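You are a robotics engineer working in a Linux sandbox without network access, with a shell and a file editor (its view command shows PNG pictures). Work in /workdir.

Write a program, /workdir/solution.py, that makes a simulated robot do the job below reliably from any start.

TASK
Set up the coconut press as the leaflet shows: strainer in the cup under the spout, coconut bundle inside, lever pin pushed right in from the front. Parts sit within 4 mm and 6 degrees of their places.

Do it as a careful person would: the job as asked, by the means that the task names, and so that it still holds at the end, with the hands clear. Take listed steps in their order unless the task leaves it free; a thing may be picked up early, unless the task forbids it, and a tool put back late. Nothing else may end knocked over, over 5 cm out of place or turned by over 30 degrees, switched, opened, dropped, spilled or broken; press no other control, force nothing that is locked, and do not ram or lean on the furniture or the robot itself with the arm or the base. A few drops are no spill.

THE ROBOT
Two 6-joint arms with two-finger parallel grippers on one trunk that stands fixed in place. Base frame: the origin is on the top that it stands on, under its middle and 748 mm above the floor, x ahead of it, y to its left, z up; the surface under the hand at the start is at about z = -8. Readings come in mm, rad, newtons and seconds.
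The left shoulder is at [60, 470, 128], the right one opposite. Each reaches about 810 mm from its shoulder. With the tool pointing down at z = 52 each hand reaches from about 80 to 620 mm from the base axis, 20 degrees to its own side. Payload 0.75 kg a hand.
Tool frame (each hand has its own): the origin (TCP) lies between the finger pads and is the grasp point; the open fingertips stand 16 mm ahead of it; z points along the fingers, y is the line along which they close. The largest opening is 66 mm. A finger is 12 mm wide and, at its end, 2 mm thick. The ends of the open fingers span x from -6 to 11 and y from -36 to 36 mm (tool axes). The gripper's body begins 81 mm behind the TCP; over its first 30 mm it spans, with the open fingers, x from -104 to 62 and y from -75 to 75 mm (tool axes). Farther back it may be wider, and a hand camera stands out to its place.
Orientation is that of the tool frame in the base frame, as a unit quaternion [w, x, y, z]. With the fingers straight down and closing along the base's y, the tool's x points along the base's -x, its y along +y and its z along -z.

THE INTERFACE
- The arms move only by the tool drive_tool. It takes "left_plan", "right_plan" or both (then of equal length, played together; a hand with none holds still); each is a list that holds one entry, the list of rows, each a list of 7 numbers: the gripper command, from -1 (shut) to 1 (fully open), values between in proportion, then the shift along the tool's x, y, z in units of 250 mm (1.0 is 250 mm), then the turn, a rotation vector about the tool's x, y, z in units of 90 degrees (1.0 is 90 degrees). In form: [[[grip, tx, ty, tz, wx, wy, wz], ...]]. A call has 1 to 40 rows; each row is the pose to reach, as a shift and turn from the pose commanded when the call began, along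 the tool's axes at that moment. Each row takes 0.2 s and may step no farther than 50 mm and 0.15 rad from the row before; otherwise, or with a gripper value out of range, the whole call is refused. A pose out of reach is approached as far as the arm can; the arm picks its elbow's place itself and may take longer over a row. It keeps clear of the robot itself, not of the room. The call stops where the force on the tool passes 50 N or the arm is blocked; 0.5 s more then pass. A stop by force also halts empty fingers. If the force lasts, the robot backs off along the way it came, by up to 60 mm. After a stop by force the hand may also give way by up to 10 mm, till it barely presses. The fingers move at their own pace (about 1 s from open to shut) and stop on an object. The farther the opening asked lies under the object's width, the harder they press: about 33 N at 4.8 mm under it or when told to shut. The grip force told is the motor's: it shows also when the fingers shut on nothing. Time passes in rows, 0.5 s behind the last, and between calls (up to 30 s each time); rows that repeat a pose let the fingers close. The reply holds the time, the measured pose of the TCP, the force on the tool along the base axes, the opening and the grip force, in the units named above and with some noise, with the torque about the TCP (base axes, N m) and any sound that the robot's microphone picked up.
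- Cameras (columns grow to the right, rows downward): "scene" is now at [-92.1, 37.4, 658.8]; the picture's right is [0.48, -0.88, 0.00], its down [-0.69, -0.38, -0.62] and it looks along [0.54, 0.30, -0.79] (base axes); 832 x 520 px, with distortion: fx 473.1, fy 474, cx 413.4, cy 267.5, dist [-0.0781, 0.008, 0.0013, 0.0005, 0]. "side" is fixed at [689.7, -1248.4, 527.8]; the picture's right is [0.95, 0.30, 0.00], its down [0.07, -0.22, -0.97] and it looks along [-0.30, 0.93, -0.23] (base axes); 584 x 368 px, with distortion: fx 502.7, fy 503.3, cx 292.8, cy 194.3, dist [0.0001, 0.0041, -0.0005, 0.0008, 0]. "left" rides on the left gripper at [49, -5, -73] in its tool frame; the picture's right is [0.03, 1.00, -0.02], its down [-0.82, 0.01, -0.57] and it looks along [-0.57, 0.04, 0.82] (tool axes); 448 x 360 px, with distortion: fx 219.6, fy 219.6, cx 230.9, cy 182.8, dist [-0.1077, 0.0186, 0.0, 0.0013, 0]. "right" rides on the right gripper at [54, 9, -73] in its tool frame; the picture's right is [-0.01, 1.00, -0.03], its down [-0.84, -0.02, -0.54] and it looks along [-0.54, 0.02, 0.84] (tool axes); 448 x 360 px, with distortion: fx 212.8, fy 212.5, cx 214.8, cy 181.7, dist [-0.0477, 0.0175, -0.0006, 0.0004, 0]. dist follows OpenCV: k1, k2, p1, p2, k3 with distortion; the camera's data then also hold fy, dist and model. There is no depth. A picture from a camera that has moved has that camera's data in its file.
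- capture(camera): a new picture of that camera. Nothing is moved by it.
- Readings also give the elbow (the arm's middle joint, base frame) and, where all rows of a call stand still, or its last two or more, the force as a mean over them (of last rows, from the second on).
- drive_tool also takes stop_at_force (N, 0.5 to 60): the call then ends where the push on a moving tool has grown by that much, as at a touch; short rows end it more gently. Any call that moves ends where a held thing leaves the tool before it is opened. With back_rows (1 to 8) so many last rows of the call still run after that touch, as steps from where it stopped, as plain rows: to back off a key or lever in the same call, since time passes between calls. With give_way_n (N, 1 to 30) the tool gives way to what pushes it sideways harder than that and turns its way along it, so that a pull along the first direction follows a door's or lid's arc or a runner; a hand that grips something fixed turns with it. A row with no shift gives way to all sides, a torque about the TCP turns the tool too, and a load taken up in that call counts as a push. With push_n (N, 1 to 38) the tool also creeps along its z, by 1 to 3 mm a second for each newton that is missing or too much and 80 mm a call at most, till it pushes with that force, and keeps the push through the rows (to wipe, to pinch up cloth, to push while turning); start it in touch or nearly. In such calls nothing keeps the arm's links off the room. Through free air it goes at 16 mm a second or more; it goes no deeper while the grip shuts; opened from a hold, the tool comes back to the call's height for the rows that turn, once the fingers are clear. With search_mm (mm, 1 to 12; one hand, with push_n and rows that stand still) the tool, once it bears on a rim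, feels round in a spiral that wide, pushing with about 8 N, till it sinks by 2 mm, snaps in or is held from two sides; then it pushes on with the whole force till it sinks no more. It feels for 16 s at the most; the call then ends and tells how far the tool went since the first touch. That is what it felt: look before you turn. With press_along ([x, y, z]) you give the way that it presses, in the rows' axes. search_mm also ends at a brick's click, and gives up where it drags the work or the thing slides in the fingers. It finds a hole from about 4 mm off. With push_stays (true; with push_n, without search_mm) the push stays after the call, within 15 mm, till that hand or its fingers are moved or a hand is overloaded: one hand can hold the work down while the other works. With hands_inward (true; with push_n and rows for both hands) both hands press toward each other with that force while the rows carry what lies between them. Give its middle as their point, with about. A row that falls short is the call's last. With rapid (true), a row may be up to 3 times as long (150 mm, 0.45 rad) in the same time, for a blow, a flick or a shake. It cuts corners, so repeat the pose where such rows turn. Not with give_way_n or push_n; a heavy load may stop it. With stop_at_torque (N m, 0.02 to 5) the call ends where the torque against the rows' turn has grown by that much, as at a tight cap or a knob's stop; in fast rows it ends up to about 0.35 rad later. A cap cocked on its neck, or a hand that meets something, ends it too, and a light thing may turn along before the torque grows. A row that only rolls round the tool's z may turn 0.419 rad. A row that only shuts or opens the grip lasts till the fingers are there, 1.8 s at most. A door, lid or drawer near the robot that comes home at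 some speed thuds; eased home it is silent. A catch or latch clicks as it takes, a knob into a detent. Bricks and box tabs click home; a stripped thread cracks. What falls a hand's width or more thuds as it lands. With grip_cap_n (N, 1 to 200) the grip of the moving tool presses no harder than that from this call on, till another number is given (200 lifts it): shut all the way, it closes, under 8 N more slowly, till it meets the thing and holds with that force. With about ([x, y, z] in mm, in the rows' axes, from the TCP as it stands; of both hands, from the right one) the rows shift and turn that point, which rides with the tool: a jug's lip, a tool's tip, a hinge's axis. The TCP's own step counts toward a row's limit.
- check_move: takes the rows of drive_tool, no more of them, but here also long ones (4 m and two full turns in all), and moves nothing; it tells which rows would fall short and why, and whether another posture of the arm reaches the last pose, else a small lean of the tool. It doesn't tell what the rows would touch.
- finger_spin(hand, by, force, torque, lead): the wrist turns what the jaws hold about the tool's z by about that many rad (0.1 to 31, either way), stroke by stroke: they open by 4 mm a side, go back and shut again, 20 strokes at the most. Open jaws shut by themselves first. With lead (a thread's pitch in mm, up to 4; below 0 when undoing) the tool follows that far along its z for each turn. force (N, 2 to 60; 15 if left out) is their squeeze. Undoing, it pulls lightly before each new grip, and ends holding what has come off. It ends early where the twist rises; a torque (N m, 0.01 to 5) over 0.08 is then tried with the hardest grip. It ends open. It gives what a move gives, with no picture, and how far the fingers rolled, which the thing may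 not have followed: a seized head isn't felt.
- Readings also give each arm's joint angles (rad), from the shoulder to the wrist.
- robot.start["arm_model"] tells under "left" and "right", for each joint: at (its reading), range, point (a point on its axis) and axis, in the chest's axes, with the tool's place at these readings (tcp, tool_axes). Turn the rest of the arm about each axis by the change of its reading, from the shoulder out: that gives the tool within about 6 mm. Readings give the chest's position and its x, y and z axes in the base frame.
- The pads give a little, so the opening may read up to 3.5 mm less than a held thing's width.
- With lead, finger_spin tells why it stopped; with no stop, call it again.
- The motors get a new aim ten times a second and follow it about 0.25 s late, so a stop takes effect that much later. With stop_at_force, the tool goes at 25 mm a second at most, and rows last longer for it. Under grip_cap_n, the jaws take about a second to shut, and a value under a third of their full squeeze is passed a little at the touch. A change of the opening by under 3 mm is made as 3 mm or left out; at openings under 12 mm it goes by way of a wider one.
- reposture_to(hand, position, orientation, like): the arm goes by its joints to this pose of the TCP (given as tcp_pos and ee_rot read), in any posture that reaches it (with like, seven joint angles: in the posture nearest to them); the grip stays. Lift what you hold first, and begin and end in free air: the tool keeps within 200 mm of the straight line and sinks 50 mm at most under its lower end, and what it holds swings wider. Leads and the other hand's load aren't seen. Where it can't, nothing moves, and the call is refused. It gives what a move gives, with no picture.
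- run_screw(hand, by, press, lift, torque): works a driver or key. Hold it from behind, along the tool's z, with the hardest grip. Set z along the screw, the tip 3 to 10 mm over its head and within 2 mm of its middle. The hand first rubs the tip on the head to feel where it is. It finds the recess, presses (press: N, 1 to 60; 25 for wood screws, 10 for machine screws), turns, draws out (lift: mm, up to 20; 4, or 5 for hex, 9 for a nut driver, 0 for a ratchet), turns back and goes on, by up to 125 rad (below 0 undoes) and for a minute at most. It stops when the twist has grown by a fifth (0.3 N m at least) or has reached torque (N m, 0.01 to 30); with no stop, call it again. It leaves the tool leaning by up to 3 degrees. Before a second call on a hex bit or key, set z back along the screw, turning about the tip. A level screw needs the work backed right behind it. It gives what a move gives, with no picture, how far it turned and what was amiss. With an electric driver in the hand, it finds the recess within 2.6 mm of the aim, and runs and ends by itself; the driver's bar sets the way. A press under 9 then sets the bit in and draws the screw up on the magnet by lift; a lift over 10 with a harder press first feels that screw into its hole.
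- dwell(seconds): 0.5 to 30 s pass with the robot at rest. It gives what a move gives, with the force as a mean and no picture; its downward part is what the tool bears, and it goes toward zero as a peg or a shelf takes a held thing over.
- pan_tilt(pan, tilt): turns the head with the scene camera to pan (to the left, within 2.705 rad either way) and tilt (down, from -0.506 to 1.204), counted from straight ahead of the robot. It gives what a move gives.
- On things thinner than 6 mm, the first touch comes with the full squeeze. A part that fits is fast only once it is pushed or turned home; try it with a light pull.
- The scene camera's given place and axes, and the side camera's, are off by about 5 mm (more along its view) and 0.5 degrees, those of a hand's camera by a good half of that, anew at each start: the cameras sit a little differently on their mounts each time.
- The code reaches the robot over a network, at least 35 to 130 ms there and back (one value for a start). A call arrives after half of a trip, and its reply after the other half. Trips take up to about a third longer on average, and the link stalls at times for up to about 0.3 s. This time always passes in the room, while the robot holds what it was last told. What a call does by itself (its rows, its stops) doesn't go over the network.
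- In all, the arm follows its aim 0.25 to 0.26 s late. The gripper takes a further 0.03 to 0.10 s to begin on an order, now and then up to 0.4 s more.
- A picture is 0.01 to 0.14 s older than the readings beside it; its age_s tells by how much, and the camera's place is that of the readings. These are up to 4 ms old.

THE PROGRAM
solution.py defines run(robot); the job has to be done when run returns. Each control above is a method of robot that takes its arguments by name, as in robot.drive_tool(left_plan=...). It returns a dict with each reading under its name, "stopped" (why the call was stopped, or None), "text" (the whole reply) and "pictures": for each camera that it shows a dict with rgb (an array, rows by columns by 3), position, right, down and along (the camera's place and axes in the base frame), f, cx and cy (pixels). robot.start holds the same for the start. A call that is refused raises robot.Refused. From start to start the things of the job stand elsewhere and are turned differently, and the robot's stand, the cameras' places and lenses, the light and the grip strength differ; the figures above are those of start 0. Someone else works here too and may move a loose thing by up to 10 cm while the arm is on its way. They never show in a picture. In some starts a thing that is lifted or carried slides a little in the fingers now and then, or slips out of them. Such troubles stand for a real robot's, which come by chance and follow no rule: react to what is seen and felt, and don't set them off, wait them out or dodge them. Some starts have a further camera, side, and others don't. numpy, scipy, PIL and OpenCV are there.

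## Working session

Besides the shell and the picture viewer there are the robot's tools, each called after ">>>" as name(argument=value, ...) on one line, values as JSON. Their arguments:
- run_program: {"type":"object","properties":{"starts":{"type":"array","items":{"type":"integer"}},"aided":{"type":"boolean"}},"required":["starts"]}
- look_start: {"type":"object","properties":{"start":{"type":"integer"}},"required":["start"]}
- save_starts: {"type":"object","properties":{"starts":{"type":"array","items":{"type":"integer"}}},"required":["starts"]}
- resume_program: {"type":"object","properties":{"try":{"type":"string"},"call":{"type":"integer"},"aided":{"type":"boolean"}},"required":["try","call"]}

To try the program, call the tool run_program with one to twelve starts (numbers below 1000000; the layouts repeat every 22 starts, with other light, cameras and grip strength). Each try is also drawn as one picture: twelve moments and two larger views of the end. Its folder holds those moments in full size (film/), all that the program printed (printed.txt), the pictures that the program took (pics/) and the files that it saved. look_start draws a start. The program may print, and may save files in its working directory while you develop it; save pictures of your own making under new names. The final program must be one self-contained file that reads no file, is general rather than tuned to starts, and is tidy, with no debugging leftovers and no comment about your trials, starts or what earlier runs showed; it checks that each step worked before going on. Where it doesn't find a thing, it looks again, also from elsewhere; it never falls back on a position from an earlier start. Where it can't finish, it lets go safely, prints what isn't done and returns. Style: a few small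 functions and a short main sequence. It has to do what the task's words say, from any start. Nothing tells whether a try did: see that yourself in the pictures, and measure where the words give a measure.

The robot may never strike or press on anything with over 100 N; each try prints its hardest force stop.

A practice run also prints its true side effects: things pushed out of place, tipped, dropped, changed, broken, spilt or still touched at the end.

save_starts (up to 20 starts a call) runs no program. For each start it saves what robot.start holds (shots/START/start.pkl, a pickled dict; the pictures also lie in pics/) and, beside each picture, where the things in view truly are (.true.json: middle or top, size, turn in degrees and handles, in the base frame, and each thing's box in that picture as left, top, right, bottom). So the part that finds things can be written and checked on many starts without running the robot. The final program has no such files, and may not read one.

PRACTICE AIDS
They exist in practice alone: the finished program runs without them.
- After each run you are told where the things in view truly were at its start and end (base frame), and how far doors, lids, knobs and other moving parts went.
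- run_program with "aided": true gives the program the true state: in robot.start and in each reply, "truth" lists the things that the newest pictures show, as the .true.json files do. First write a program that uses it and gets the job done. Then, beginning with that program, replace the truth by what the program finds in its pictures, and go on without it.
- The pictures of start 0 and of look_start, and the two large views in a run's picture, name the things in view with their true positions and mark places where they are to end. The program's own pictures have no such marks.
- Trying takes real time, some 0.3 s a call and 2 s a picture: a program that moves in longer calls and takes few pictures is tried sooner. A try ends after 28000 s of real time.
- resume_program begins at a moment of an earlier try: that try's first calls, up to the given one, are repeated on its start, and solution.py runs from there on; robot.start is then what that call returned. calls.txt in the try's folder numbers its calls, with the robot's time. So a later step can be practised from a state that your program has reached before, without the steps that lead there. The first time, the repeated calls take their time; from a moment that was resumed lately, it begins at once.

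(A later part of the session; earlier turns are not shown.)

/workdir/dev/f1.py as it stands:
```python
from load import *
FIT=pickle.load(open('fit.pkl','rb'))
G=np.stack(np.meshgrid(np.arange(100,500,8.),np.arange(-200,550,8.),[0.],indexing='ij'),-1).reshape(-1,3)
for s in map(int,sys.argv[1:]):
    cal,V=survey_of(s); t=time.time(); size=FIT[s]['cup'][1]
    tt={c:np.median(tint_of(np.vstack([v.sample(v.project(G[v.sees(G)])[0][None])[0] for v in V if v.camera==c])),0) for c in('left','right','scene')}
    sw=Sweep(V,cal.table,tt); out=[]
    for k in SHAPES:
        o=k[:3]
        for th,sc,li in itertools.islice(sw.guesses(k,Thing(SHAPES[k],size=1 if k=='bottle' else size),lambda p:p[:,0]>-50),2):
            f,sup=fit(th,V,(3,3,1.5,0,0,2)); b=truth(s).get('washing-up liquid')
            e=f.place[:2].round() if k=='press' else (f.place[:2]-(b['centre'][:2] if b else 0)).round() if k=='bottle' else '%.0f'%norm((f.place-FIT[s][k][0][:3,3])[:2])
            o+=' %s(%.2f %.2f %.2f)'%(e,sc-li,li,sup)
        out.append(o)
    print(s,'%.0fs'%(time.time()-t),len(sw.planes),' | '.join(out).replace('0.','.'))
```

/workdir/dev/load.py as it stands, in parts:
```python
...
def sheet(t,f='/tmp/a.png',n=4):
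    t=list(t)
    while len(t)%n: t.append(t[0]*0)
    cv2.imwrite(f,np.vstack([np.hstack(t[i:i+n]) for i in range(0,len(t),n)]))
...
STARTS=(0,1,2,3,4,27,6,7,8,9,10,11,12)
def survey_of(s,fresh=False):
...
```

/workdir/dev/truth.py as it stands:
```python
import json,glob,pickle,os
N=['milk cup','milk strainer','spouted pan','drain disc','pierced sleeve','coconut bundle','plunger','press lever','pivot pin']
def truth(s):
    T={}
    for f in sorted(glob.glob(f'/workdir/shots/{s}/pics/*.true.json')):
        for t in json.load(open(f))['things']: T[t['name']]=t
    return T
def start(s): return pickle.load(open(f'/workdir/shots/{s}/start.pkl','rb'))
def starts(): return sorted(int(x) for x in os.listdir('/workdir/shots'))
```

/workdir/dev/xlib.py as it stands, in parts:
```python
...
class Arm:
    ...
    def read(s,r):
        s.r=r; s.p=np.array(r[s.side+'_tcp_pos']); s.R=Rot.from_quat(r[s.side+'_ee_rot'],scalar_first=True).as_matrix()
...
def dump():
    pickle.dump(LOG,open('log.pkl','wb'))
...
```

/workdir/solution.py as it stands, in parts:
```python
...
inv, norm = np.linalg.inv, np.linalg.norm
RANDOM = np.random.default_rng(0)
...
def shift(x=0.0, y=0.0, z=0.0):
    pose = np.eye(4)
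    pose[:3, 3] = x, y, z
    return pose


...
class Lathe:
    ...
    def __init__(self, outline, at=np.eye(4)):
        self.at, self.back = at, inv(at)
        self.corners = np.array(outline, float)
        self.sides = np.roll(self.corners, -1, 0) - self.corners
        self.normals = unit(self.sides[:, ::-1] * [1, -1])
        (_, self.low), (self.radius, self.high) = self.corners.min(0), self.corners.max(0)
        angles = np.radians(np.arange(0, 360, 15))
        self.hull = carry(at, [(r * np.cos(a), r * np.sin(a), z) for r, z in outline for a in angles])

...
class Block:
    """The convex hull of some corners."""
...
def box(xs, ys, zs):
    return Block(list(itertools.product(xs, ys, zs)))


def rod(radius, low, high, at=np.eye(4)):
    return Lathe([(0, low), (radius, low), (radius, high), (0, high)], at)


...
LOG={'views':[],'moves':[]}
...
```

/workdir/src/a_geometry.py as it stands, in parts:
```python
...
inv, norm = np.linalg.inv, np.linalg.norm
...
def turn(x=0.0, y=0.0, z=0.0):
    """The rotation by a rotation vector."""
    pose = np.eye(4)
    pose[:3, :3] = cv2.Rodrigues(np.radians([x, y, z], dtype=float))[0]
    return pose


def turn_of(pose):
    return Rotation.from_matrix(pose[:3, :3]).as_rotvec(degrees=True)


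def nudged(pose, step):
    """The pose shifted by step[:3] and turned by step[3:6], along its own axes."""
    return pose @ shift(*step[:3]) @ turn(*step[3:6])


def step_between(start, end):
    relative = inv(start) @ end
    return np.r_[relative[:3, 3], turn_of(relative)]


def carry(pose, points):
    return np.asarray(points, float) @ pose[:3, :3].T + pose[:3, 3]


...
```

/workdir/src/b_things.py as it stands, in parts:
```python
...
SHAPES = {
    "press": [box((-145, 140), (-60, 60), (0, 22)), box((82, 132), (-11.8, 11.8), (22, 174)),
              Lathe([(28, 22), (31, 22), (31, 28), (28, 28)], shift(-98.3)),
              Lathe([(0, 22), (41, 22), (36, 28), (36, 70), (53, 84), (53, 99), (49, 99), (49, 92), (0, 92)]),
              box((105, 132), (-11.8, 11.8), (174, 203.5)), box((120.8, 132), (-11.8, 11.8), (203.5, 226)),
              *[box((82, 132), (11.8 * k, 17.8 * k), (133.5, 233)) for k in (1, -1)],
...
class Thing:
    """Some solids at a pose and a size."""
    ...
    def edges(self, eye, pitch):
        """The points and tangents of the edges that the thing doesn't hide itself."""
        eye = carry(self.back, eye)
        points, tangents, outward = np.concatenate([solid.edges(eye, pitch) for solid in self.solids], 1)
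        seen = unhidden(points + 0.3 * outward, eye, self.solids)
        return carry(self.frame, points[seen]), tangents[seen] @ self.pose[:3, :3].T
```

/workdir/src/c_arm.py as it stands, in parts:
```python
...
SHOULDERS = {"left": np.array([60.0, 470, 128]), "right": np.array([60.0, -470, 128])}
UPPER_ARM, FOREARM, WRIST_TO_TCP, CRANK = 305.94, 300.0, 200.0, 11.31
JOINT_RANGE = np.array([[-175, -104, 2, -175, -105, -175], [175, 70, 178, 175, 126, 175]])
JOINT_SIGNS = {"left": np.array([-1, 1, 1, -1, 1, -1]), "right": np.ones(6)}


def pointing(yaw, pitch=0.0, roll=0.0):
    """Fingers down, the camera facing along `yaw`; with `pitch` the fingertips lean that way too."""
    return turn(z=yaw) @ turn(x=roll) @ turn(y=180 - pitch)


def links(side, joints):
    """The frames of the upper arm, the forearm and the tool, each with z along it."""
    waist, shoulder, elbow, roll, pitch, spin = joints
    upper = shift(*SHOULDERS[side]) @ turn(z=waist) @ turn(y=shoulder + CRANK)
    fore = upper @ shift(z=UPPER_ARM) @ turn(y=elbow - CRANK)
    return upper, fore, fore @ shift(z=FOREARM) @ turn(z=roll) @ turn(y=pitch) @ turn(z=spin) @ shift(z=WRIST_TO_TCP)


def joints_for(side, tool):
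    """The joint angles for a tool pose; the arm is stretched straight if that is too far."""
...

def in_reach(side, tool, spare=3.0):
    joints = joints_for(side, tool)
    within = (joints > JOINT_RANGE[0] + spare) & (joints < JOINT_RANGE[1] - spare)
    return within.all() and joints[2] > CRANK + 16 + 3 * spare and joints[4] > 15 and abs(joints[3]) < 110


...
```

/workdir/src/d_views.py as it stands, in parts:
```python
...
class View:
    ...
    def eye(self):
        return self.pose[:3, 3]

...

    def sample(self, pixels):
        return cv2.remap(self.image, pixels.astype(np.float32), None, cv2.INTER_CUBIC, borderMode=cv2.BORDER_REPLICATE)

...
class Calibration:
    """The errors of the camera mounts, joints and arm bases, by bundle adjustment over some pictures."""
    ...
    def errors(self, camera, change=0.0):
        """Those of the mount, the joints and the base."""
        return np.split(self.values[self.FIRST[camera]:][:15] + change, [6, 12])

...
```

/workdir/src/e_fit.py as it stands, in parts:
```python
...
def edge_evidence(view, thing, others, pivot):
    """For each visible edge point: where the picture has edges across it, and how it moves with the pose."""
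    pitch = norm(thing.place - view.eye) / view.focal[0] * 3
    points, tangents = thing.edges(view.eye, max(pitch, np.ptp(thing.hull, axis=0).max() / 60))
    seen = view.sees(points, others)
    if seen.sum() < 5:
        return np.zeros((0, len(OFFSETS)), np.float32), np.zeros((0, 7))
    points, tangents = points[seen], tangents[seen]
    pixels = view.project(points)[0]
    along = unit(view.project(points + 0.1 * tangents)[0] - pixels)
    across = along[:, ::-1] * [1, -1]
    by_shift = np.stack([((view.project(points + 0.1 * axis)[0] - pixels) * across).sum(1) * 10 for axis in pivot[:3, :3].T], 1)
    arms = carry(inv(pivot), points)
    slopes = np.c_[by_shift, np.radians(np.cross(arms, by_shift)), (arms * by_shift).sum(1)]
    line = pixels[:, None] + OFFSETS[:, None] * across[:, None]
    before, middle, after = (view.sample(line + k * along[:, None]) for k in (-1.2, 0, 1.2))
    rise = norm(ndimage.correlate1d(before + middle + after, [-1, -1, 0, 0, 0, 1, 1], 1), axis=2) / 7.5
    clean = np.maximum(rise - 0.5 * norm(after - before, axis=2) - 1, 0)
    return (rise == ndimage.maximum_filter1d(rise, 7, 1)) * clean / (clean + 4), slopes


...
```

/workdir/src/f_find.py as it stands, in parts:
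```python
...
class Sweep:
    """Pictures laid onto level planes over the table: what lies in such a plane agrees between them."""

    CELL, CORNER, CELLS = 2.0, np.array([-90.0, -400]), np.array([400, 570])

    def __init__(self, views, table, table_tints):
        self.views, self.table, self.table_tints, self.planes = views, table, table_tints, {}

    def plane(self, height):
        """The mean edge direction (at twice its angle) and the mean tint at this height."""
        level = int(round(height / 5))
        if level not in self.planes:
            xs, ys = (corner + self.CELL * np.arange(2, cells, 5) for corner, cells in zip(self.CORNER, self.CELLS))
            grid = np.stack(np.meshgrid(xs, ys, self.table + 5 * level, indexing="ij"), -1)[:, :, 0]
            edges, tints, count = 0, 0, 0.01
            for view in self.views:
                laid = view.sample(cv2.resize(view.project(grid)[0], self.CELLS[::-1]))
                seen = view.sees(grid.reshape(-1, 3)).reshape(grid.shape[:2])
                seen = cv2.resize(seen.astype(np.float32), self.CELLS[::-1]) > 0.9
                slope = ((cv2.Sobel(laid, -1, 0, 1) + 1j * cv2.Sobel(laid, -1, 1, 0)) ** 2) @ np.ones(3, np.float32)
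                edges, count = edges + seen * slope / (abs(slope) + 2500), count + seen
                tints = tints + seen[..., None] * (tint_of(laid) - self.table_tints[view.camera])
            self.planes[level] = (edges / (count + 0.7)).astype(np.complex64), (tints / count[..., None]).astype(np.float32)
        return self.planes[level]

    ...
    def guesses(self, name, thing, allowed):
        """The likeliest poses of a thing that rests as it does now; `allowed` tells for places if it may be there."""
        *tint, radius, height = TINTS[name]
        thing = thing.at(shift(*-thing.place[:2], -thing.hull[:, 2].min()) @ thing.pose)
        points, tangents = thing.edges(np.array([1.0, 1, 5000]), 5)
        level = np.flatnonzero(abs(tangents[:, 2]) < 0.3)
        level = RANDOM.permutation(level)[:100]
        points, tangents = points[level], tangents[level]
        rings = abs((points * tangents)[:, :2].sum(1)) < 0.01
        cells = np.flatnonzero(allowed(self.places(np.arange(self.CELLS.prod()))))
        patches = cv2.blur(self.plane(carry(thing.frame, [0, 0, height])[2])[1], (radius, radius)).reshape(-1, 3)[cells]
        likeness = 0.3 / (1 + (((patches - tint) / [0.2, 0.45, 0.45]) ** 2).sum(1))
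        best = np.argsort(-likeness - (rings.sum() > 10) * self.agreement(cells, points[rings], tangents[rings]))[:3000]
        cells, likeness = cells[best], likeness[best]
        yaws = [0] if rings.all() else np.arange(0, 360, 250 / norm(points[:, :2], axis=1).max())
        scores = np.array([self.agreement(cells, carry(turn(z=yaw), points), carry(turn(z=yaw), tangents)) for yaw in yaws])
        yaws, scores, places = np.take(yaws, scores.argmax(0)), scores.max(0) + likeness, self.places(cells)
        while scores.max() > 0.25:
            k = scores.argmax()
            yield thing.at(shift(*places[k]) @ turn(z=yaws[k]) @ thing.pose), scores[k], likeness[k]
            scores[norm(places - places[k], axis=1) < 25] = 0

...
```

```bash
cd /workdir
cd dev && cat > t.py <<'E'
from load import *
R=[]
for s in STARTS:
    L=pickle.load(open(glob.glob(f'/workdir/runs/00[67]_start{s}/log.pkl')[0],'rb'))
    last={k:L[k+'0'] for k in SHOULDERS}
    for m in L['moves']:
        k=m['side']; a=joints_for(k,m['aim']); q=joints_for(k,m['told']); d=a-joints_for(k,nudged(last[k],step_between(last[k],m['aim'])*.85)); last[k]=m['aim']
        if m['tag'] not in('survey','','base'): continue
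        u,f,t=links(k,q); e=turn(z=q[0])[:3,0]; w=carry(t,[0,0,-200])
        R.append((s,k=='left',a-q,d,np.array([(x-SHOULDERS[k])@e for x in(f[:3,3],w,t[:3,3])])/100))
S,K,Ln,D,X=map(np.array,zip(*R))
for j in range(6):
    m=abs(D[:,j])>.8; sg=np.sign(D[m,j]); F=np.c_[np.ones(m.sum()),X[m]] if j in(1,2,4) else np.ones((m.sum(),1))
    A=np.c_[F,F*sg[:,None]]; c=np.linalg.lstsq(A,Ln[m,j])[0]; r=Ln[m,j]-A@c
    print(j,m.sum(),c,'rms %.2f'%r.std())
    for side in (1,0): print('   ',np.array([(r*sg)[(S[m]==s)&(K[m]==side)].mean() for s in STARTS]),np.array([r[(S[m]==s)&(K[m]==side)].mean() for s in STARTS]))
for i in range(16): print(X[i],np.sign(D[i])*(abs(D[i])>.8),Ln[i])
E
python t.py
```

```text
0 200 [ 0.01 -0.05] rms 0.31
    [ 0.01  0.07 -0.08  0.07 -0.03 -0.13 -0.04 -0.03  0.05 -0.01 -0.09 -0.07  0.03] [ 0.01  0.12  0.22  0.08 -0.07  0.09  0.08  0.03  0.38  0.05  0.04 -0.06  0.15]
    [ 0.13 -0.01  0.07 -0.1   0.02  0.14  0.06  0.15  0.01 -0.06 -0.01 -0.07 -0.02] [-0.21 -0.17  0.   -0.23 -0.16 -0.29 -0.11 -0.14 -0.2  -0.04 -0.08 -0.05 -0.01]
1 176 [ 0.25 -0.06 -0.06 -0.12 -2.35 -0.8   0.89  0.07] rms 0.26
    [ 0.05 -0.11 -0.04 -0.09 -0.02  0.07 -0.06 -0.03  0.04 -0.08 -0.1  -0.09 -0.14] [ 0.08 -0.11  0.   -0.06  0.01  0.02 -0.17  0.09  0.2  -0.32 -0.05 -0.07 -0.02]
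    [-0.09  0.01  0.22  0.03  0.07  0.19 -0.01  0.16  0.06  0.14 -0.01  0.08 -0.02] [ 0.02  0.02 -0.15  0.13  0.03  0.15 -0.02  0.02  0.11 -0.03 -0.04  0.11  0.17]
2 203 [ 9.86  3.42 -3.05 -0.35 -0.89 -0.44  0.23  0.25] rms 0.41
    [ 0.18  0.08  0.11 -0.03  0.01 -0.08 -0.01 -0.01  0.1  -0.09 -0.04 -0.12 -0.05] [-0.06  0.15  0.1   0.12 -0.01  0.22  0.28 -0.07 -0.35  0.36  0.14  0.15  0.15]
    [-0.15  0.02  0.22 -0.11  0.05 -0.01 -0.21  0.16  0.11  0.11 -0.15  0.1  -0.15] [-0.05 -0.16  0.27 -0.17 -0.08 -0.3  -0.05 -0.08 -0.32 -0.04 -0.05 -0.1  -0.35]
3 169 [0.18 0.07] rms 0.49
    [-0.08  0.03 -0.09 -0.1  -0.18 -0.24 -0.12 -0.1   0.04 -0.06 -0.07 -0.24 -0.1 ] [-0.24 -0.21 -0.34 -0.3  -0.07 -0.18 -0.21 -0.12 -0.67 -0.15 -0.17 -0.04 -0.34]
    [0.18 0.13 0.16 0.12 0.2  0.16 0.22 0.19 0.26 0.19 0.1  0.14 0.11] [0.46 0.42 0.29 0.35 0.4  0.35 0.4  0.32 0.51 0.3  0.25 0.41 0.33]
4 202 [-5.52 -1.91  1.77  0.09 -1.96 -0.7   0.51  0.24] rms 0.28
    [ 0.06  0.03  0.09 -0.11 -0.01  0.04  0.08 -0.04 -0.01 -0.05 -0.03  0.04  0.03] [ 0.05 -0.09 -0.03 -0.1   0.13 -0.12 -0.07  0.07  0.3  -0.11 -0.08 -0.04 -0.11]
    [-0.12  0.04 -0.13  0.03  0.14 -0.02 -0.11  0.09  0.1   0.08 -0.11  0.   -0.02] [-0.04  0.06 -0.23  0.15  0.06  0.07  0.04 -0.02  0.12  0.02 -0.02  0.04  0.16]
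5 218 [0.   0.14] rms 0.33
    [ 0.01 -0.    0.15 -0.05 -0.01 -0.05  0.01  0.03  0.08 -0.13 -0.14 -0.05 -0.08] [ 0.06  0.05  0.18  0.02 -0.06  0.12  0.04  0.1   0.27 -0.1  -0.04 -0.02  0.07]
    [ 0.04  0.07  0.03  0.12  0.1   0.16  0.    0.01  0.08 -0.04  0.03 -0.13 -0.12] [-0.1  -0.1  -0.05 -0.15 -0.12 -0.16  0.02 -0.06 -0.17 -0.05 -0.07 -0.01  0.06]
[1.5  4.44 4.1 ] [ 1.  1. -1.  1.  1.  1.] [-0.18  0.44 -1.05  0.57  0.5   0.46]
[-1.31  1.68  2.45] [ 1. -1.  1. -1. -1.  1.] [-0.06 -0.1   0.04  0.3  -0.02 -0.05]
[-0.49  2.51  1.78] [-1.  1. -1. -1.  1.  1.] [-0.31  0.28 -0.58 -0.16  0.26 -0.  ]
[-0.68  2.31  2.3 ] [-1. -0. -0.  1. -1. -1.] [ 0.08 -0.2   0.02 -0.31 -0.1   0.19]
[-0.89  2.11  3.  ] [-1. -0.  1.  1. -1.  1.] [ 0.42 -0.47  0.02 -0.76 -0.53  0.7 ]
[1.54 4.34 4.34] [ 1.  1. -1. -1.  1.  1.] [ 0.3  -0.03 -0.07 -0.69  0.07  0.19]
[1.17 4.07 4.28] [ 1. -1.  1.  0. -1.  1.] [ 0.26 -1.41  0.94 -0.13 -0.74  0.5 ]
[0.83 3.83 3.12] [ 1. -1.  1. -1.  1. -1.] [ 0.08 -1.05  0.59 -0.15 -0.18 -0.23]
[-0.48  2.46  2.44] [ 1.  1. -1. -1. -1.  1.] [-0.55  0.32 -0.87  0.61 -0.08 -0.44]
[1.69 4.59 4.41] [ 1.  1. -1. -0.  1. -1.] [ 0.02 -0.14 -0.32  0.04 -0.15 -0.17]
[1.02 3.99 4.76] [-0. -1.  1.  1. -1. -1.] [-0.38 -1.11 -0.06  0.62 -0.1  -0.1 ]
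[1.12 4.06 4.44] [ 1. -1.  1.  1. -0.  1.] [-0.14 -1.06  0.45  0.9  -0.34  0.03]
[1.26 4.24 3.59] [ 1. -0.  1. -1.  1. -1.] [-0.14 -0.91  0.22  0.49 -0.05 -0.31]
[0.12 3.12 3.31] [ 1. -1.  1. -1. -1.  1.] [-0.17 -1.03  0.01  0.42 -0.44  0.06]
[-0.02  2.97  2.96] [-1.  1. -1.  1.  1. -1.] [-0.55  0.07 -0.55  0.85  0.12 -0.43]
[-0.8   2.11  2.11] [-1.  1. -1.  0.  1. -1.] [-0.32  0.35 -0.51  0.12  0.18 -0.18]
```

```bash
cd /workdir/dev && cat > fr.py <<'E'
from load import *
from scipy.optimize import least_squares
R=[]
for s in STARTS:
    L=pickle.load(open(glob.glob(f'/workdir/runs/00[67]_start{s}/log.pkl')[0],'rb'))
    last={k:L[k+'0'] for k in SHOULDERS}
    print(s,[turn_of(inv(pointing(0))@L[k+'0']) for k in last])
    for m in L['moves']:
        k=m['side']; a=joints_for(k,m['aim']); q=joints_for(k,m['told']); d=a-joints_for(k,nudged(last[k],step_between(last[k],m['aim'])*.85)); last[k]=m['aim']
        if m['tag'] not in('survey','','base'): continue
        u,f,t=links(k,q); e=turn(z=q[0])[:3,0]; w=carry(t,[0,0,-200]); q0=joints_for(k,L[k+'0'])
        J=np.array([(joints_for(k,links(k,q0+x*.1)[2]@inv(L[k+'0'])@m['aim'])-a)*10 for x in np.eye(6)]).T
        re,rw,rt=[(x-SHOULDERS[k])@e/100 for x in(f[:3,3],w,t[:3,3])]; tq=np.cross(t[:3,2],[0,0,-1])
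        R.append((STARTS.index(s)*2+(k=='left'),a-q,d,J,(re,rw-re,rt-rw,tq@f[:3,2],tq@(f@turn(z=q[3]))[:3,1])))
S,Ln,D,J,X=map(np.array,zip(*R)); M=abs(D)>.8
def res(p):
    l0=p[:6]+p[22:].reshape(-1,6)[S]; f=p[6:12]; a,b,c,b2,c2,g3,g4,k1,k2,k4=p[12:22]
    sag=np.c_[0*S,X[:,:3]@[a,b,c],X[:,1:3]@[b2,c2],g3*X[:,3],g4*X[:,4],0*S]
    return (Ln+(J@l0[...,None])[...,0]+sag-np.sign(D)*(f+abs(sag)*[0,k1,k2,k4,k4,0]))*M
p=least_squares(lambda p:np.r_[res(p).ravel(),p[22:]*.3],np.r_[np.full(22,.1),np.zeros(26*6)]).x
np.set_printoptions(precision=3); print(p[:6],p[6:12],p[12:22],p[22:].reshape(-1,6).std(0)); r=res(p); print(np.sqrt((r*r).sum(0)/M.sum(0)))
np.set_printoptions(precision=2); print(np.array([(r*np.sign(D))[S==i].sum(0)/M[S==i].sum(0) for i in range(26)]).T)
E
python fr.py
```

```text
0 [array([-0.34,  0.57,  0.  ]), array([ 0.11,  0.69, -0.11])]
1 [array([-0.34,  0.69,  0.  ]), array([ 0.11,  0.69, -0.11])]
2 [array([-0.34,  0.69,  0.11]), array([ 0.11,  0.57, -0.34])]
3 [array([-0.34,  0.69,  0.  ]), array([0.11, 0.69, 0.11])]
4 [array([-0.46,  0.57,  0.  ]), array([ 0.11,  0.57, -0.  ])]
27 [array([-0.34,  0.69,  0.  ]), array([-0.  ,  0.57, -0.11])]
6 [array([-0.34,  0.57,  0.  ]), array([ 0.11,  0.57, -0.  ])]
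7 [array([-0.46,  0.46,  0.11]), array([ 0.11,  0.69, -0.  ])]
8 [array([ 0.11,  0.92, -0.  ]), array([0.  , 0.69, 0.  ])]
9 [array([-0.46,  0.57,  0.  ]), array([ 0.11,  0.57, -0.23])]
10 [array([-0.34,  0.69,  0.  ]), array([ 0.11,  0.69, -0.  ])]
11 [array([-0.46,  0.34,  0.11]), array([ 0.11,  0.57, -0.  ])]
12 [array([-0.11,  0.69,  0.  ]), array([0.11, 0.69, 0.11])]
[-0.072 -0.38  -0.316 -0.024  0.059 -0.085] [0.124 0.065 2.531 0.102 0.212 0.164] [ 0.23   0.202  0.09   0.111  0.015  0.159 -0.127  0.712 -6.32   1.711] [0.128 0.1   0.18  0.143 0.104 0.123]
[0.166 0.21  0.305 0.158 0.24  0.222]
[[ 0.1   0.08  0.   -0.02 -0.   -0.11 -0.06  0.05 -0.01  0.01  0.1  -0.05  0.07 -0.07  0.1   0.04  0.01  0.04 -0.07 -0.04 -0.06 -0.05 -0.04 -0.01 -0.03  0.04]
 [-0.13  0.07 -0.02 -0.07  0.18 -0.02 -0.03 -0.08  0.02  0.02  0.09  0.11 -0.01 -0.01  0.13 -0.01  0.01  0.02  0.08 -0.02 -0.03 -0.06  0.07 -0.05 -0.02 -0.11]
 [-0.04  0.06  0.12 -0.02  0.22  0.03 -0.06 -0.07  0.16 -0.08  0.07 -0.13 -0.06 -0.09  0.24 -0.15  0.3  -0.04  0.11 -0.11 -0.07 -0.12  0.22 -0.22  0.03 -0.1 ]
 [ 0.    0.04 -0.01  0.04  0.03 -0.11  0.01  0.05  0.03 -0.07 -0.1  -0.12  0.09  0.02  0.04  0.05  0.03  0.1   0.09 -0.02 -0.03  0.02  0.03 -0.1  -0.04 -0.04]
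 [-0.11  0.05  0.02  0.02 -0.02  0.05 -0.01 -0.12  0.15  0.01 -0.02  0.05 -0.12  0.1   0.1  -0.04  0.06 -0.02  0.09 -0.03 -0.09 -0.03  0.01  0.05 -0.05  0.03]
 [ 0.01 -0.02  0.06 -0.04 -0.01  0.16  0.09 -0.03  0.07  0.03  0.03  0.06  0.05  0.   -0.03 -0.02  0.05 -0.1  -0.08  0.01  0.03 -0.1  -0.09  0.   -0.07 -0.02]]
```

```bash
cd /workdir/dev && cat > t.py <<'E'
from load import *
L=pickle.load(open('../runs/006_start3/log.pkl','rb'))
M=[m for m in L['moves'] if m['tag'].startswith('ax')]
im=np.full((800,1800,3),255,np.uint8)
for b in range(2):
    mm=M[b*54:(b+1)*54]; A=np.array([joints_for('left',m['aim']) for m in mm]); Q=np.array([joints_for('left',m['told']) for m in mm])
    Q2=np.array([np.degrees(np.delete(m['r']['left_joint angles'],2))*JOINT_SIGNS['left'] for m in mm]); print((Q-Q2).mean(0),(Q-Q2).std(0))
    for j in range(6):
        o=np.array([150+300*j,200+400*b]); c=A[17,j]
        cv2.line(im,o+[-140,140],o+[140,-140],(200,200,200))
        for ax,col in enumerate(((255,0,0),(0,150,0),(0,0,255))):
            P=(np.c_[A[:,j]-c,-(Q2[:,j]-c)]*70+o)[ax*18:ax*18+18].astype(np.int32); cv2.polylines(im,[P],False,col,1,cv2.LINE_AA)
            for p in P: cv2.circle(im,p,2,col,-1)
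cv2.imwrite('/tmp/a.png',im); print(M[0]['r']['text']); print(L['views'][0][1]['position'],L['views'][0][1]['right'])
E
python t.py
```

```text
[ 0.   -0.12  0.08  0.01 -0.03 -0.04] [0.05 0.05 0.05 0.03 0.06 0.06]
[ 0.01 -0.1   0.08  0.01 -0.02 -0.05] [0.05 0.07 0.08 0.04 0.08 0.06]
t: 62.3
left_tcp_pos: [302.4, 327.4, 153.4]
left_ee_rot: [0.003, 0.26, 0.966, -0.001]
left_wrist_force: [-0.9, 0.1, 3.9]
left_moment: [0.04, 0.18, 0.04]
left_gripper_width: 65.9
left_gripper_force: 0.0
left_joint angles: [0.532, -0.223, 0.0, 2.068, 0.0, 1.293, 0.005]
left_elbow: [53.0, 474.0, 434.0]
right_tcp_pos: [266.2, -500.1, 299.4]
right_ee_rot: [0.0, -0.001, 1.0, -0.001]
right_wrist_force: [-3.7, 1.9, -4.0]
right_moment: [-0.06, -0.1, -0.03]
right_gripper_width: 65.9
right_gripper_force: 0.1
right_joint angles: [-0.143, -0.468, 0.0, 1.78, -0.002, 1.829, -0.147]
right_elbow: [-20.8, -458.0, 423.0]
left joints allow a turn about the tool's z of: [2.967, -2.967]
chest position: [0.2, 0.0, 128.0]
chest axes: [[1.0, 0.0, 0.0], [0.0, 1.0, 0.0], [0.0, 0.0, 1.0]]
head pan, tilt: [0.0, 1.101]
[438.1 514.3 335.6] [0.13 0.99 0.07]
```

View /tmp/a.png

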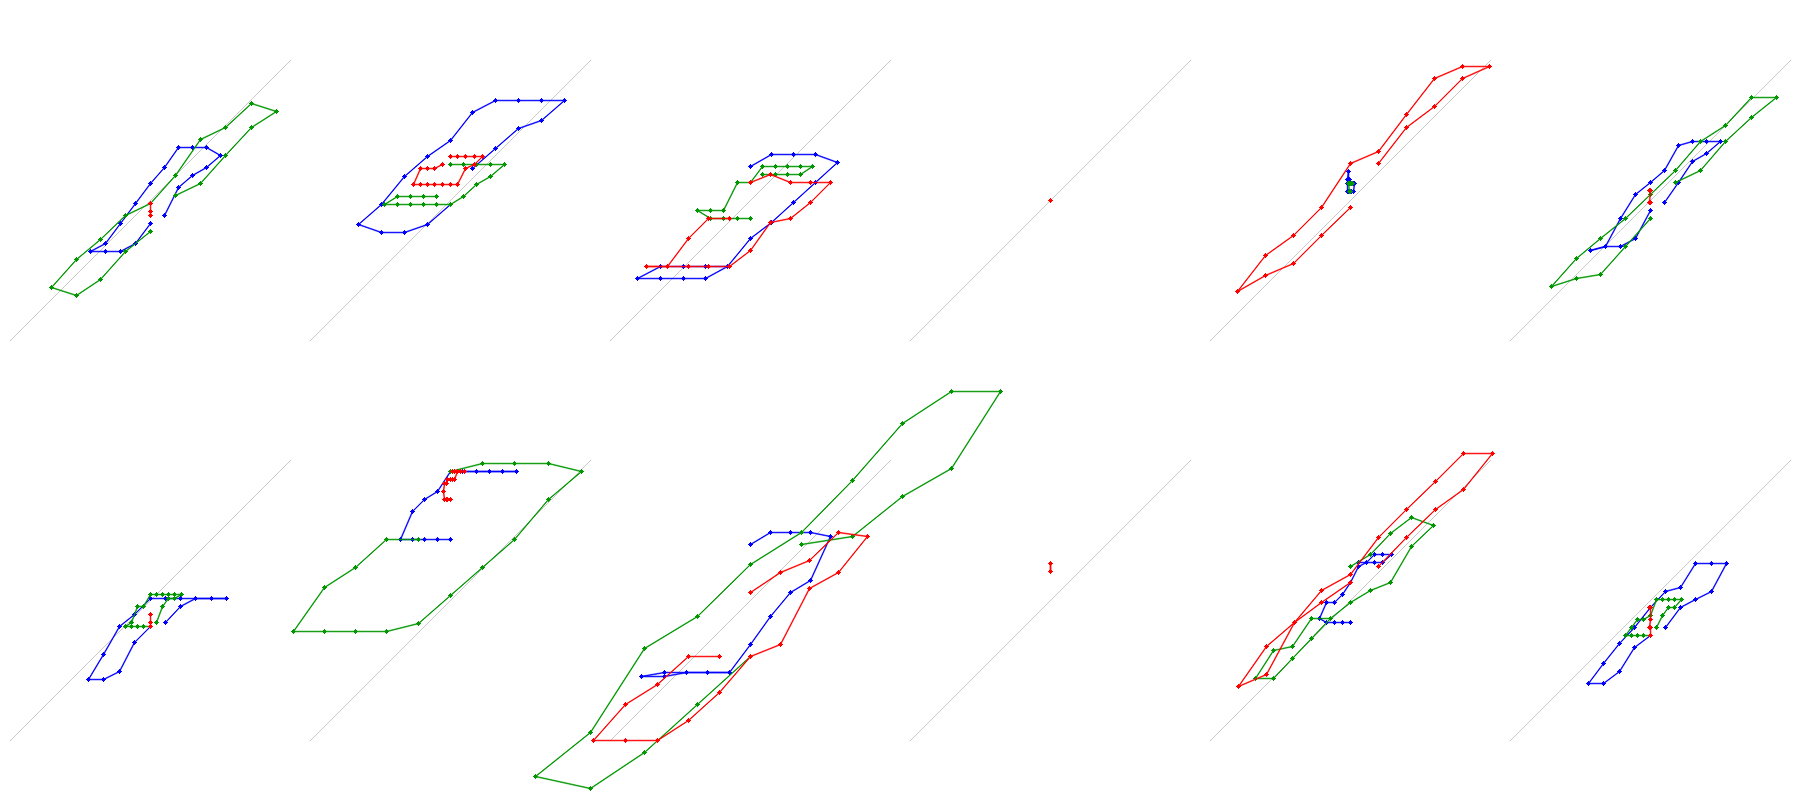

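```bash
cd /workdir/dev && cat > t.py <<'E'
from load import *
T=[]
for s in (0,2,3,8,10,27):
    cal,V=survey_of(s); sw=Sweep(V,cal.table,dict(left=0,right=0,scene=0)); t=sw.plane(0)[1]; g=t[...,2]
    im=np.clip(np.exp(np.stack([t[...,1]+g,g,t[...,0]+g],-1)),0,255).astype(np.uint8)
    for p in cal.points:
        if p[2]>15: cv2.circle(im,tuple(((p[:2]-sw.CORNER)/2).astype(int)[::-1].tolist()),2,cv2.applyColorMap(np.uint8([[min(p[2],255)]]),cv2.COLORMAP_JET)[0,0].tolist(),-1)
    T.append(im[::-1,::-1]); print(s,truth(s).get('picture leaflet'))
sheet(T,n=3)
E
python t.py
```

```text
0 {'name': 'picture leaflet', 'centre': [604.0, 221.0, 123.0], 'size': [412.0, 189.0, 260.0], 'yaw': -83.0, 'tilt': 0, 'foot_top_z': [-8.0, 253.0], 'box': [382, 165, 448, 288]}
2 {'name': 'picture leaflet', 'centre': [572.0, -523.0, 123.0], 'size': [404.0, 185.0, 255.0], 'yaw': -93.0, 'tilt': 0, 'foot_top_z': [-5.0, 250.0], 'box': [130, 82, 197, 165]}
3 {'name': 'picture leaflet', 'centre': [546.0, -540.0, 137.0], 'size': [438.0, 201.0, 277.0], 'yaw': -96.0, 'tilt': 0, 'foot_top_z': [-1.0, 275.0], 'box': [454, 165, 595, 351]}
8 None
10 {'name': 'picture leaflet', 'centre': [605.0, 216.0, 131.0], 'size': [438.0, 201.0, 277.0], 'yaw': -93.0, 'tilt': 0, 'foot_top_z': [-8.0, 269.0], 'box': [121, 90, 277, 255]}
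27 {'name': 'picture leaflet', 'centre': [613.0, 225.0, 129.0], 'size': [412.0, 189.0, 260.0], 'yaw': -83.0, 'tilt': 0, 'foot_top_z': [-1.0, 260.0], 'box': [424, 152, 538, 338]}
```

View /tmp/a.png

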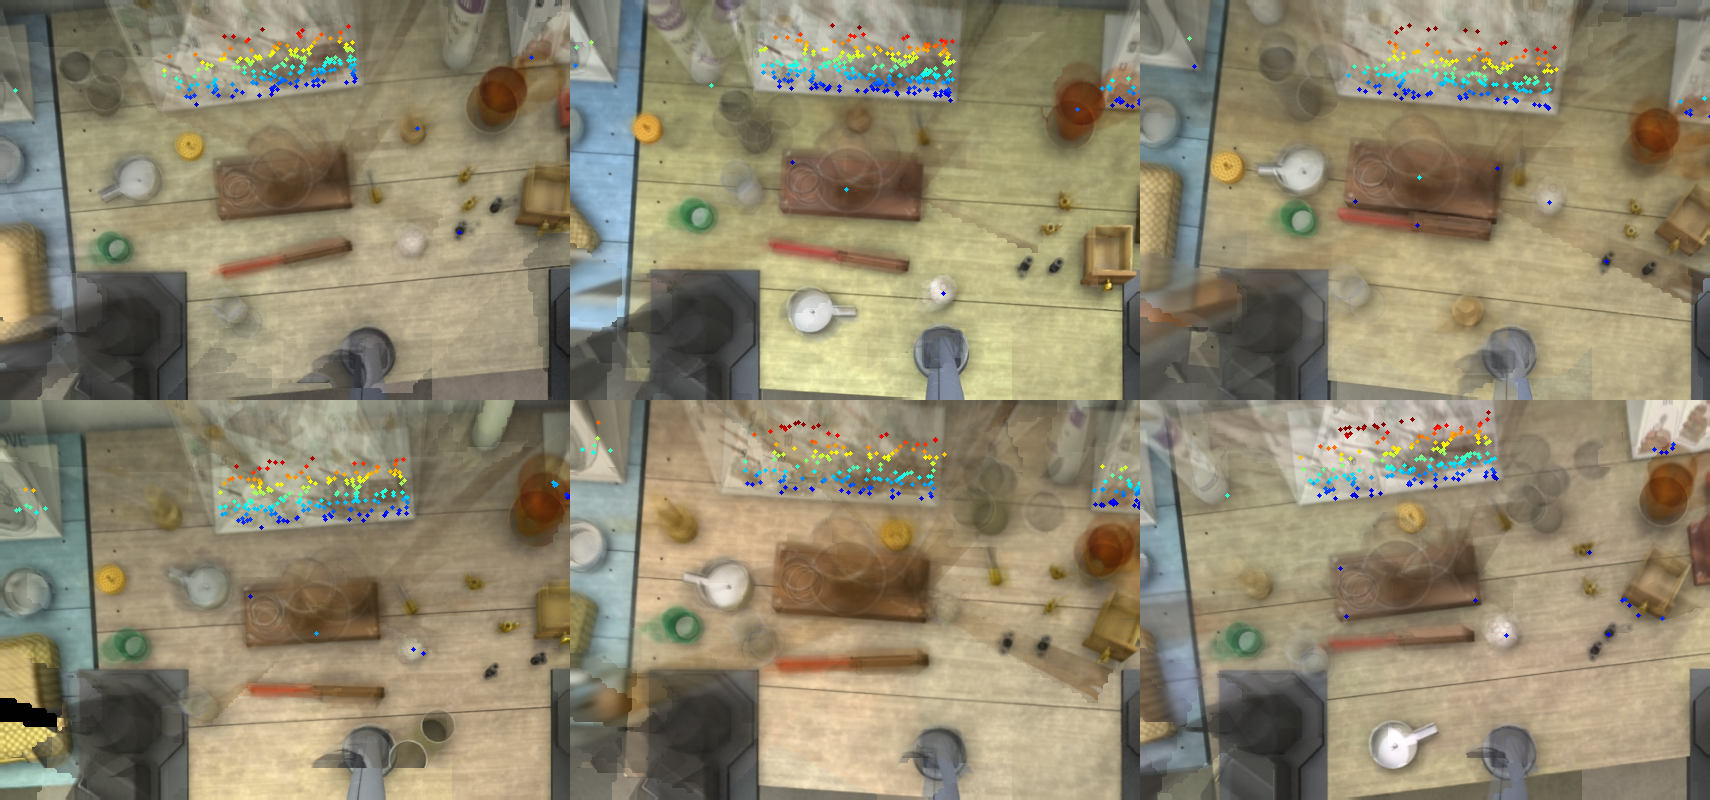

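```bash
cd /workdir && python - <<'E'
p='/workdir/src/b_things.py'; s=open(p).read()
s=s.replace('''        """The points and tangents of the edges that the thing doesn't hide itself."""''','''        """The edges that the thing doesn't hide itself."""''').replace("tangents[seen] @ self.pose[:3, :3].T","*np.array([tangents[seen], outward[seen]]) @ self.pose[:3, :3].T")
open(p,'w').write(s)
p='/workdir/src/e_fit.py'; s=open(p).read()
s=s.replace("points, tangents = thing.edges(","points, tangents, _ = thing.edges(").replace("norm(thing.place - view.eye)","norm(thing.hull.mean(0) - view.eye)")
open(p,'w').write(s)
p='/workdir/src/f_find.py'; s=open(p).read()
s=s.replace("points, tangents = thing.edges(","points, tangents, _ = thing.edges(")
s=s.replace('''    CELL, CORNER, CELLS = 2.0, np.array([-90.0, -400]), np.array([400, 570])

    def __init__(self, views, table, table_tints):
        self.views, self.table, self.table_tints, self.planes = views, table, table_tints, {}
''','''    CELL = 2.0

    def __init__(self, views, table, table_tints, low, high):
        self.views, self.table, self.table_tints, self.planes = views, table, table_tints, {}
        self.corner, self.counts = low, 5 * (np.subtract(high, low) / self.CELL // 5).astype(int)
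''').replace('self.CORNER','self.corner').replace('self.CELLS','self.counts').replace("self.counts[::-1]))\n                seen = view","self.counts[::-1]), cv2.INTER_LINEAR)\n                seen = view")
open(p,'w').write(s)
p='/workdir/src/d_views.py'; s=open(p).read()
s=s.replace("def sample(self, pixels):","def sample(self, pixels, method=cv2.INTER_CUBIC):").replace("None, cv2.INTER_CUBIC, border","None, method, border")
open(p,'w').write(s)
p='/workdir/src/c_arm.py'; s=open(p).read()
s=s[:s.index('def in_reach')]+'''def sag(joints):
    """How far the joints give under the arm's weight."""
    upper, fore = np.sin(np.radians([joints[1] + CRANK, joints[1] + joints[2]]))
    return np.array([0, 0.7 * upper + 0.55 * fore, 0.3 * fore, 0, 0, 0])


def play(joints):
    """How far the joints trail their aim for friction."""
    return np.array([0.18, 0.1 + 0.7 * abs(sag(joints)[1]), 0.5, 0.18, 0.18, 0.18])


def finger(sections):
    return Block([(x, y, z) for z, xs, ys in sections for x in xs for y in ys])


FINGERTIP = finger([(16, (-1.5, 8.4), (0, 1)), (-14, (-11.8, 14.1), (2.8, 15.7))])
FINGER = finger([(16.5, (-3, 10), (-0.5, 2.5)), (-47, (-31, 32), (-0.5, 27)), (-62, (-31, 32), (-0.5, 29))])
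PAD = np.array([3.5, 0, 11])
PALM = [box((-33, 33), (-75, 75), (-103, -64)), box((-27, 27), (-24, 24), (-140, -103)),
        box((-104, -52), (-23, 23), (-150, -96)), box((-60, -27), (-12, 12), (-145, -110)),
        box((33, 68), (-18, 18), (-95, -66))]
ARM = [(0, 40, 0, UPPER_ARM), (1, 25, 0, 150), (1, 48, 150, FOREARM + 10), (2, 42, -WRIST_TO_TCP, -150)]


def fingers(tool, width, shape=FINGER):
    return [Block(carry(tool, (shape.hull + [0, width / 2, 0]) * [1, sign, 1])) for sign in (1, -1)]


def arm_solids(frames):
    return [Thing(PALM, frames[2])] + [rod(*measures, frames[k]) for k, *measures in ARM]
'''
s=s.replace("JOINT_RANGE = np.array([[-175, -104, 2, -175, -105, -175], [175, 70, 178, 175, 126, 175]])\n","JOINT_RANGE = np.array([[-170, -98, 36, -100, 18, -164], [170, 66, 172, 100, 121, 164]])\n")
s=s.replace('JOINT_SIGNS = {"left": np.array([-1, 1, 1, -1, 1, -1]), "right": np.ones(6)}\n','')
open(p,'w').write(s)
E
cat > src/g_hand.py <<'E'


# ---------------------------------------------------------------- moving a hand

class Setback(Exception):
    """A step has not gone as it should."""


class Hand:
    """One arm. Poses and joint angles are the calibrated ones, unless they are called told."""

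    def __init__(self, rig, side):
        self.rig, self.side = rig, side
        self.aim = links(side, self.told_joints - sag(self.told_joints))[2]
        self.way = np.zeros(6)
        self.grip, self.tip_error, self.load = 1.0, np.eye(4), None

    @property
    def told_joints(self):
        told = shift(*self.rig.reading[self.side + "_tcp_pos"])
        told[:3, :3] = Rotation.from_quat(self.rig.reading[self.side + "_ee_rot"], scalar_first=True).as_matrix()
        return joints_for(self.side, told)

    @property
    def width(self):
        return self.rig.reading[self.side + "_gripper_width"]

    @property
    def offsets(self):
        return self.rig.calibration.errors(self.side)[1]

    @property
    def base(self):
        return shift(*self.rig.calibration.errors(self.side)[2])

    @property
    def joints(self):
        return self.told_joints + self.offsets

    @property
    def aimed_joints(self):
        return joints_for(self.side, self.aim) + self.offsets

    @property
    def tool(self):
        return self.frames(self.joints)[2]

    def frames(self, joints):
        upper, fore, tool = self.base @ links(self.side, joints)
        return upper, fore, tool @ self.tip_error

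    def joints_at(self, tool):
        return joints_for(self.side, inv(self.base) @ tool @ inv(self.tip_error))

    def reaches(self, tool):
        joints = self.joints_at(tool)
        return (joints == np.clip(joints, *JOINT_RANGE)).all()

    def between(self, waypoints, pace):
        """Joint angles along the waypoints, so close that the tool goes about `pace` mm from each to the next."""
        steps = []
        for start, end in itertools.pairwise(waypoints):
            tools = [links(self.side, joints)[2] for joints in np.linspace(start, end, 5)]
            moves = np.array([step_between(*pair) for pair in itertools.pairwise(tools)])
            count = int(4 * max(norm(moves[:, :3], axis=1).max(), 4.5 * norm(moves[:, 3:], axis=1).max()) / pace) + 1
            steps += list(np.linspace(start, end, count + 1)[1:])
        return steps

    def send(self, poses, **options):
        rows = [[self.grip, *(step_between(self.aim, pose) / np.repeat([250, 90], 3)).tolist()] for pose in poses]
        reply = self.rig.reading = self.rig.robot.drive_tool(**{self.side + "_plan": [rows]}, **options)
        self.aim = poses[-1]
        if reply["stopped"] or "out of reach" in reply["text"]:
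            self.aim, self.way = links(self.side, self.told_joints)[2], np.zeros(6)
            raise Setback(f"the {self.side} arm was stopped: {reply['stopped'] or 'out of reach'}")

    def drive(self, aims, pace):
        poses = [links(self.side, joints - self.offsets)[2] for joints in self.between([self.aimed_joints, *aims], pace)]
        poses += poses[-1:]
        for first in range(0, len(poses), 24):
            self.send(poses[first:first + 24])

    def follow(self, waypoints, pace=30.0):
        """Goes through joint angles, allowing for sag and friction."""
        self.way = np.clip(waypoints[-1] - [self.joints, *waypoints][-2], -1, 1)
        aims = [joints - sag(joints) for joints in waypoints]
        self.drive([*aims[:-1], aims[-1] + 0.7 * self.way * play(waypoints[-1])], pace)

    def nudge(self, tool):
        """One correction toward a near pose: joints that turn back take up their play first."""
        wanted = self.joints_at(tool)
        error = wanted - self.joints
        error[abs(error) < [0.03, 0.04, 0.04, 0.06, 0.06, 0.1]] = 0
        way = np.where(error == 0, self.way, np.sign(error))
        lean = self.aimed_joints - self.joints + sag(wanted) + 0.8 * (way - self.way) * play(wanted)
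        self.way = way
        self.drive([self.joints + error - sag(wanted) + np.clip(lean, -play(wanted) - 1, play(wanted) + 1)], 8)

    def settle(self, tool, within=0.5, tries=6):
        for _ in range(tries):
            if norm((tool - self.tool)[:3, 3] * [1, 1, 0.6]) < within and norm(turn_of(inv(tool) @ self.tool)) < within:
                break
            self.nudge(tool)

    def creep(self, tool, way, stride=3.0):
        """Feels along the line that ends at `tool`; returns how far short it is held up."""
        left = [(tool - self.tool)[:3, 3] @ way]
        while left[-1] > 0.6 and (len(left) < 4 or left[-4] - left[-1] > 0.4 * min(stride, left[-1])):
            self.nudge(shift(*-way * max(left[-1] - stride, 0)) @ tool)
            left.append((tool - self.tool)[:3, 3] @ way)
        return left[-1]

    def open(self, width=66.0):
        self.grip = float(min(width, 66) / 33 - 1)
        self.send([self.aim] * 2)

    def shut(self, force):
        self.grip = -1.0
        self.send([self.aim] * 8, grip_cap_n=force)
E
cat > dev/x4.py <<'E'

import pickle
class Rig0:
    def __init__(s,robot): s.robot=robot; s.reading=robot.start; s.calibration=Calibration(); s.hands={k:Hand(s,k) for k in SHOULDERS}
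def P(*v): return shift(*v[:3])@pointing(*v[3:])
def run(robot):
    np.set_printoptions(precision=1,suppress=True,linewidth=200)
    g=Rig0(robot); L=g.hands['left']; R=g.hands['right']; LOG=[]; old=Hand.nudge
    def nudge(h,t):
        q=h.joints; old(h,t); LOG.append((tag,t,h.tool,h.joints_at(t),q,h.joints,h.aimed_joints))
    Hand.nudge=nudge
    for h,b in ((L,P(230,250,130,-30)),(L,P(150,-20,150,-30)),(R,P(250,-120,130,30))):
        if h is R: L.follow([L.joints_at(P(170,100,300,-30)),L.joints_at(P(200,150,330,0))])
        h.follow([h.joints_at(shift(z=130)@b)])
        for k in range(3):
            t=shift(*RANDOM.normal(size=3)*8)@b; h.follow([h.joints_at(shift(z=60)@t),h.joints_at(t)]); e=(h.tool-t)[:3,3]
            tag='settle'; h.settle(t,.3); t=shift(*RANDOM.normal(size=3)*1.5)@t; tag='adjust'; h.settle(t,.3)
            tag='creep'; left=h.creep(shift(z=-18)@t,np.array([0,0,-1.])); tag='up'; h.creep(t,np.array([0,0,1.]),6); print(e,'%.1f'%left)
    R.follow([R.joints_at(P(200,-120,290,90,30)),R.joints_at(P(200,50,330,90,55))]); pics=[]
    for yaw in (0,-90):
        L.follow([L.joints_at(P(200,170,330,yaw if yaw==0 else 90))]); pics.append((dict(robot.capture(camera='right')['pictures']['right']),L.tool))
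    pickle.dump((LOG,pics),open('log.pkl','wb'))
E
cat src/*.py dev/x4.py > solution.py
```

```text
(no output)
```

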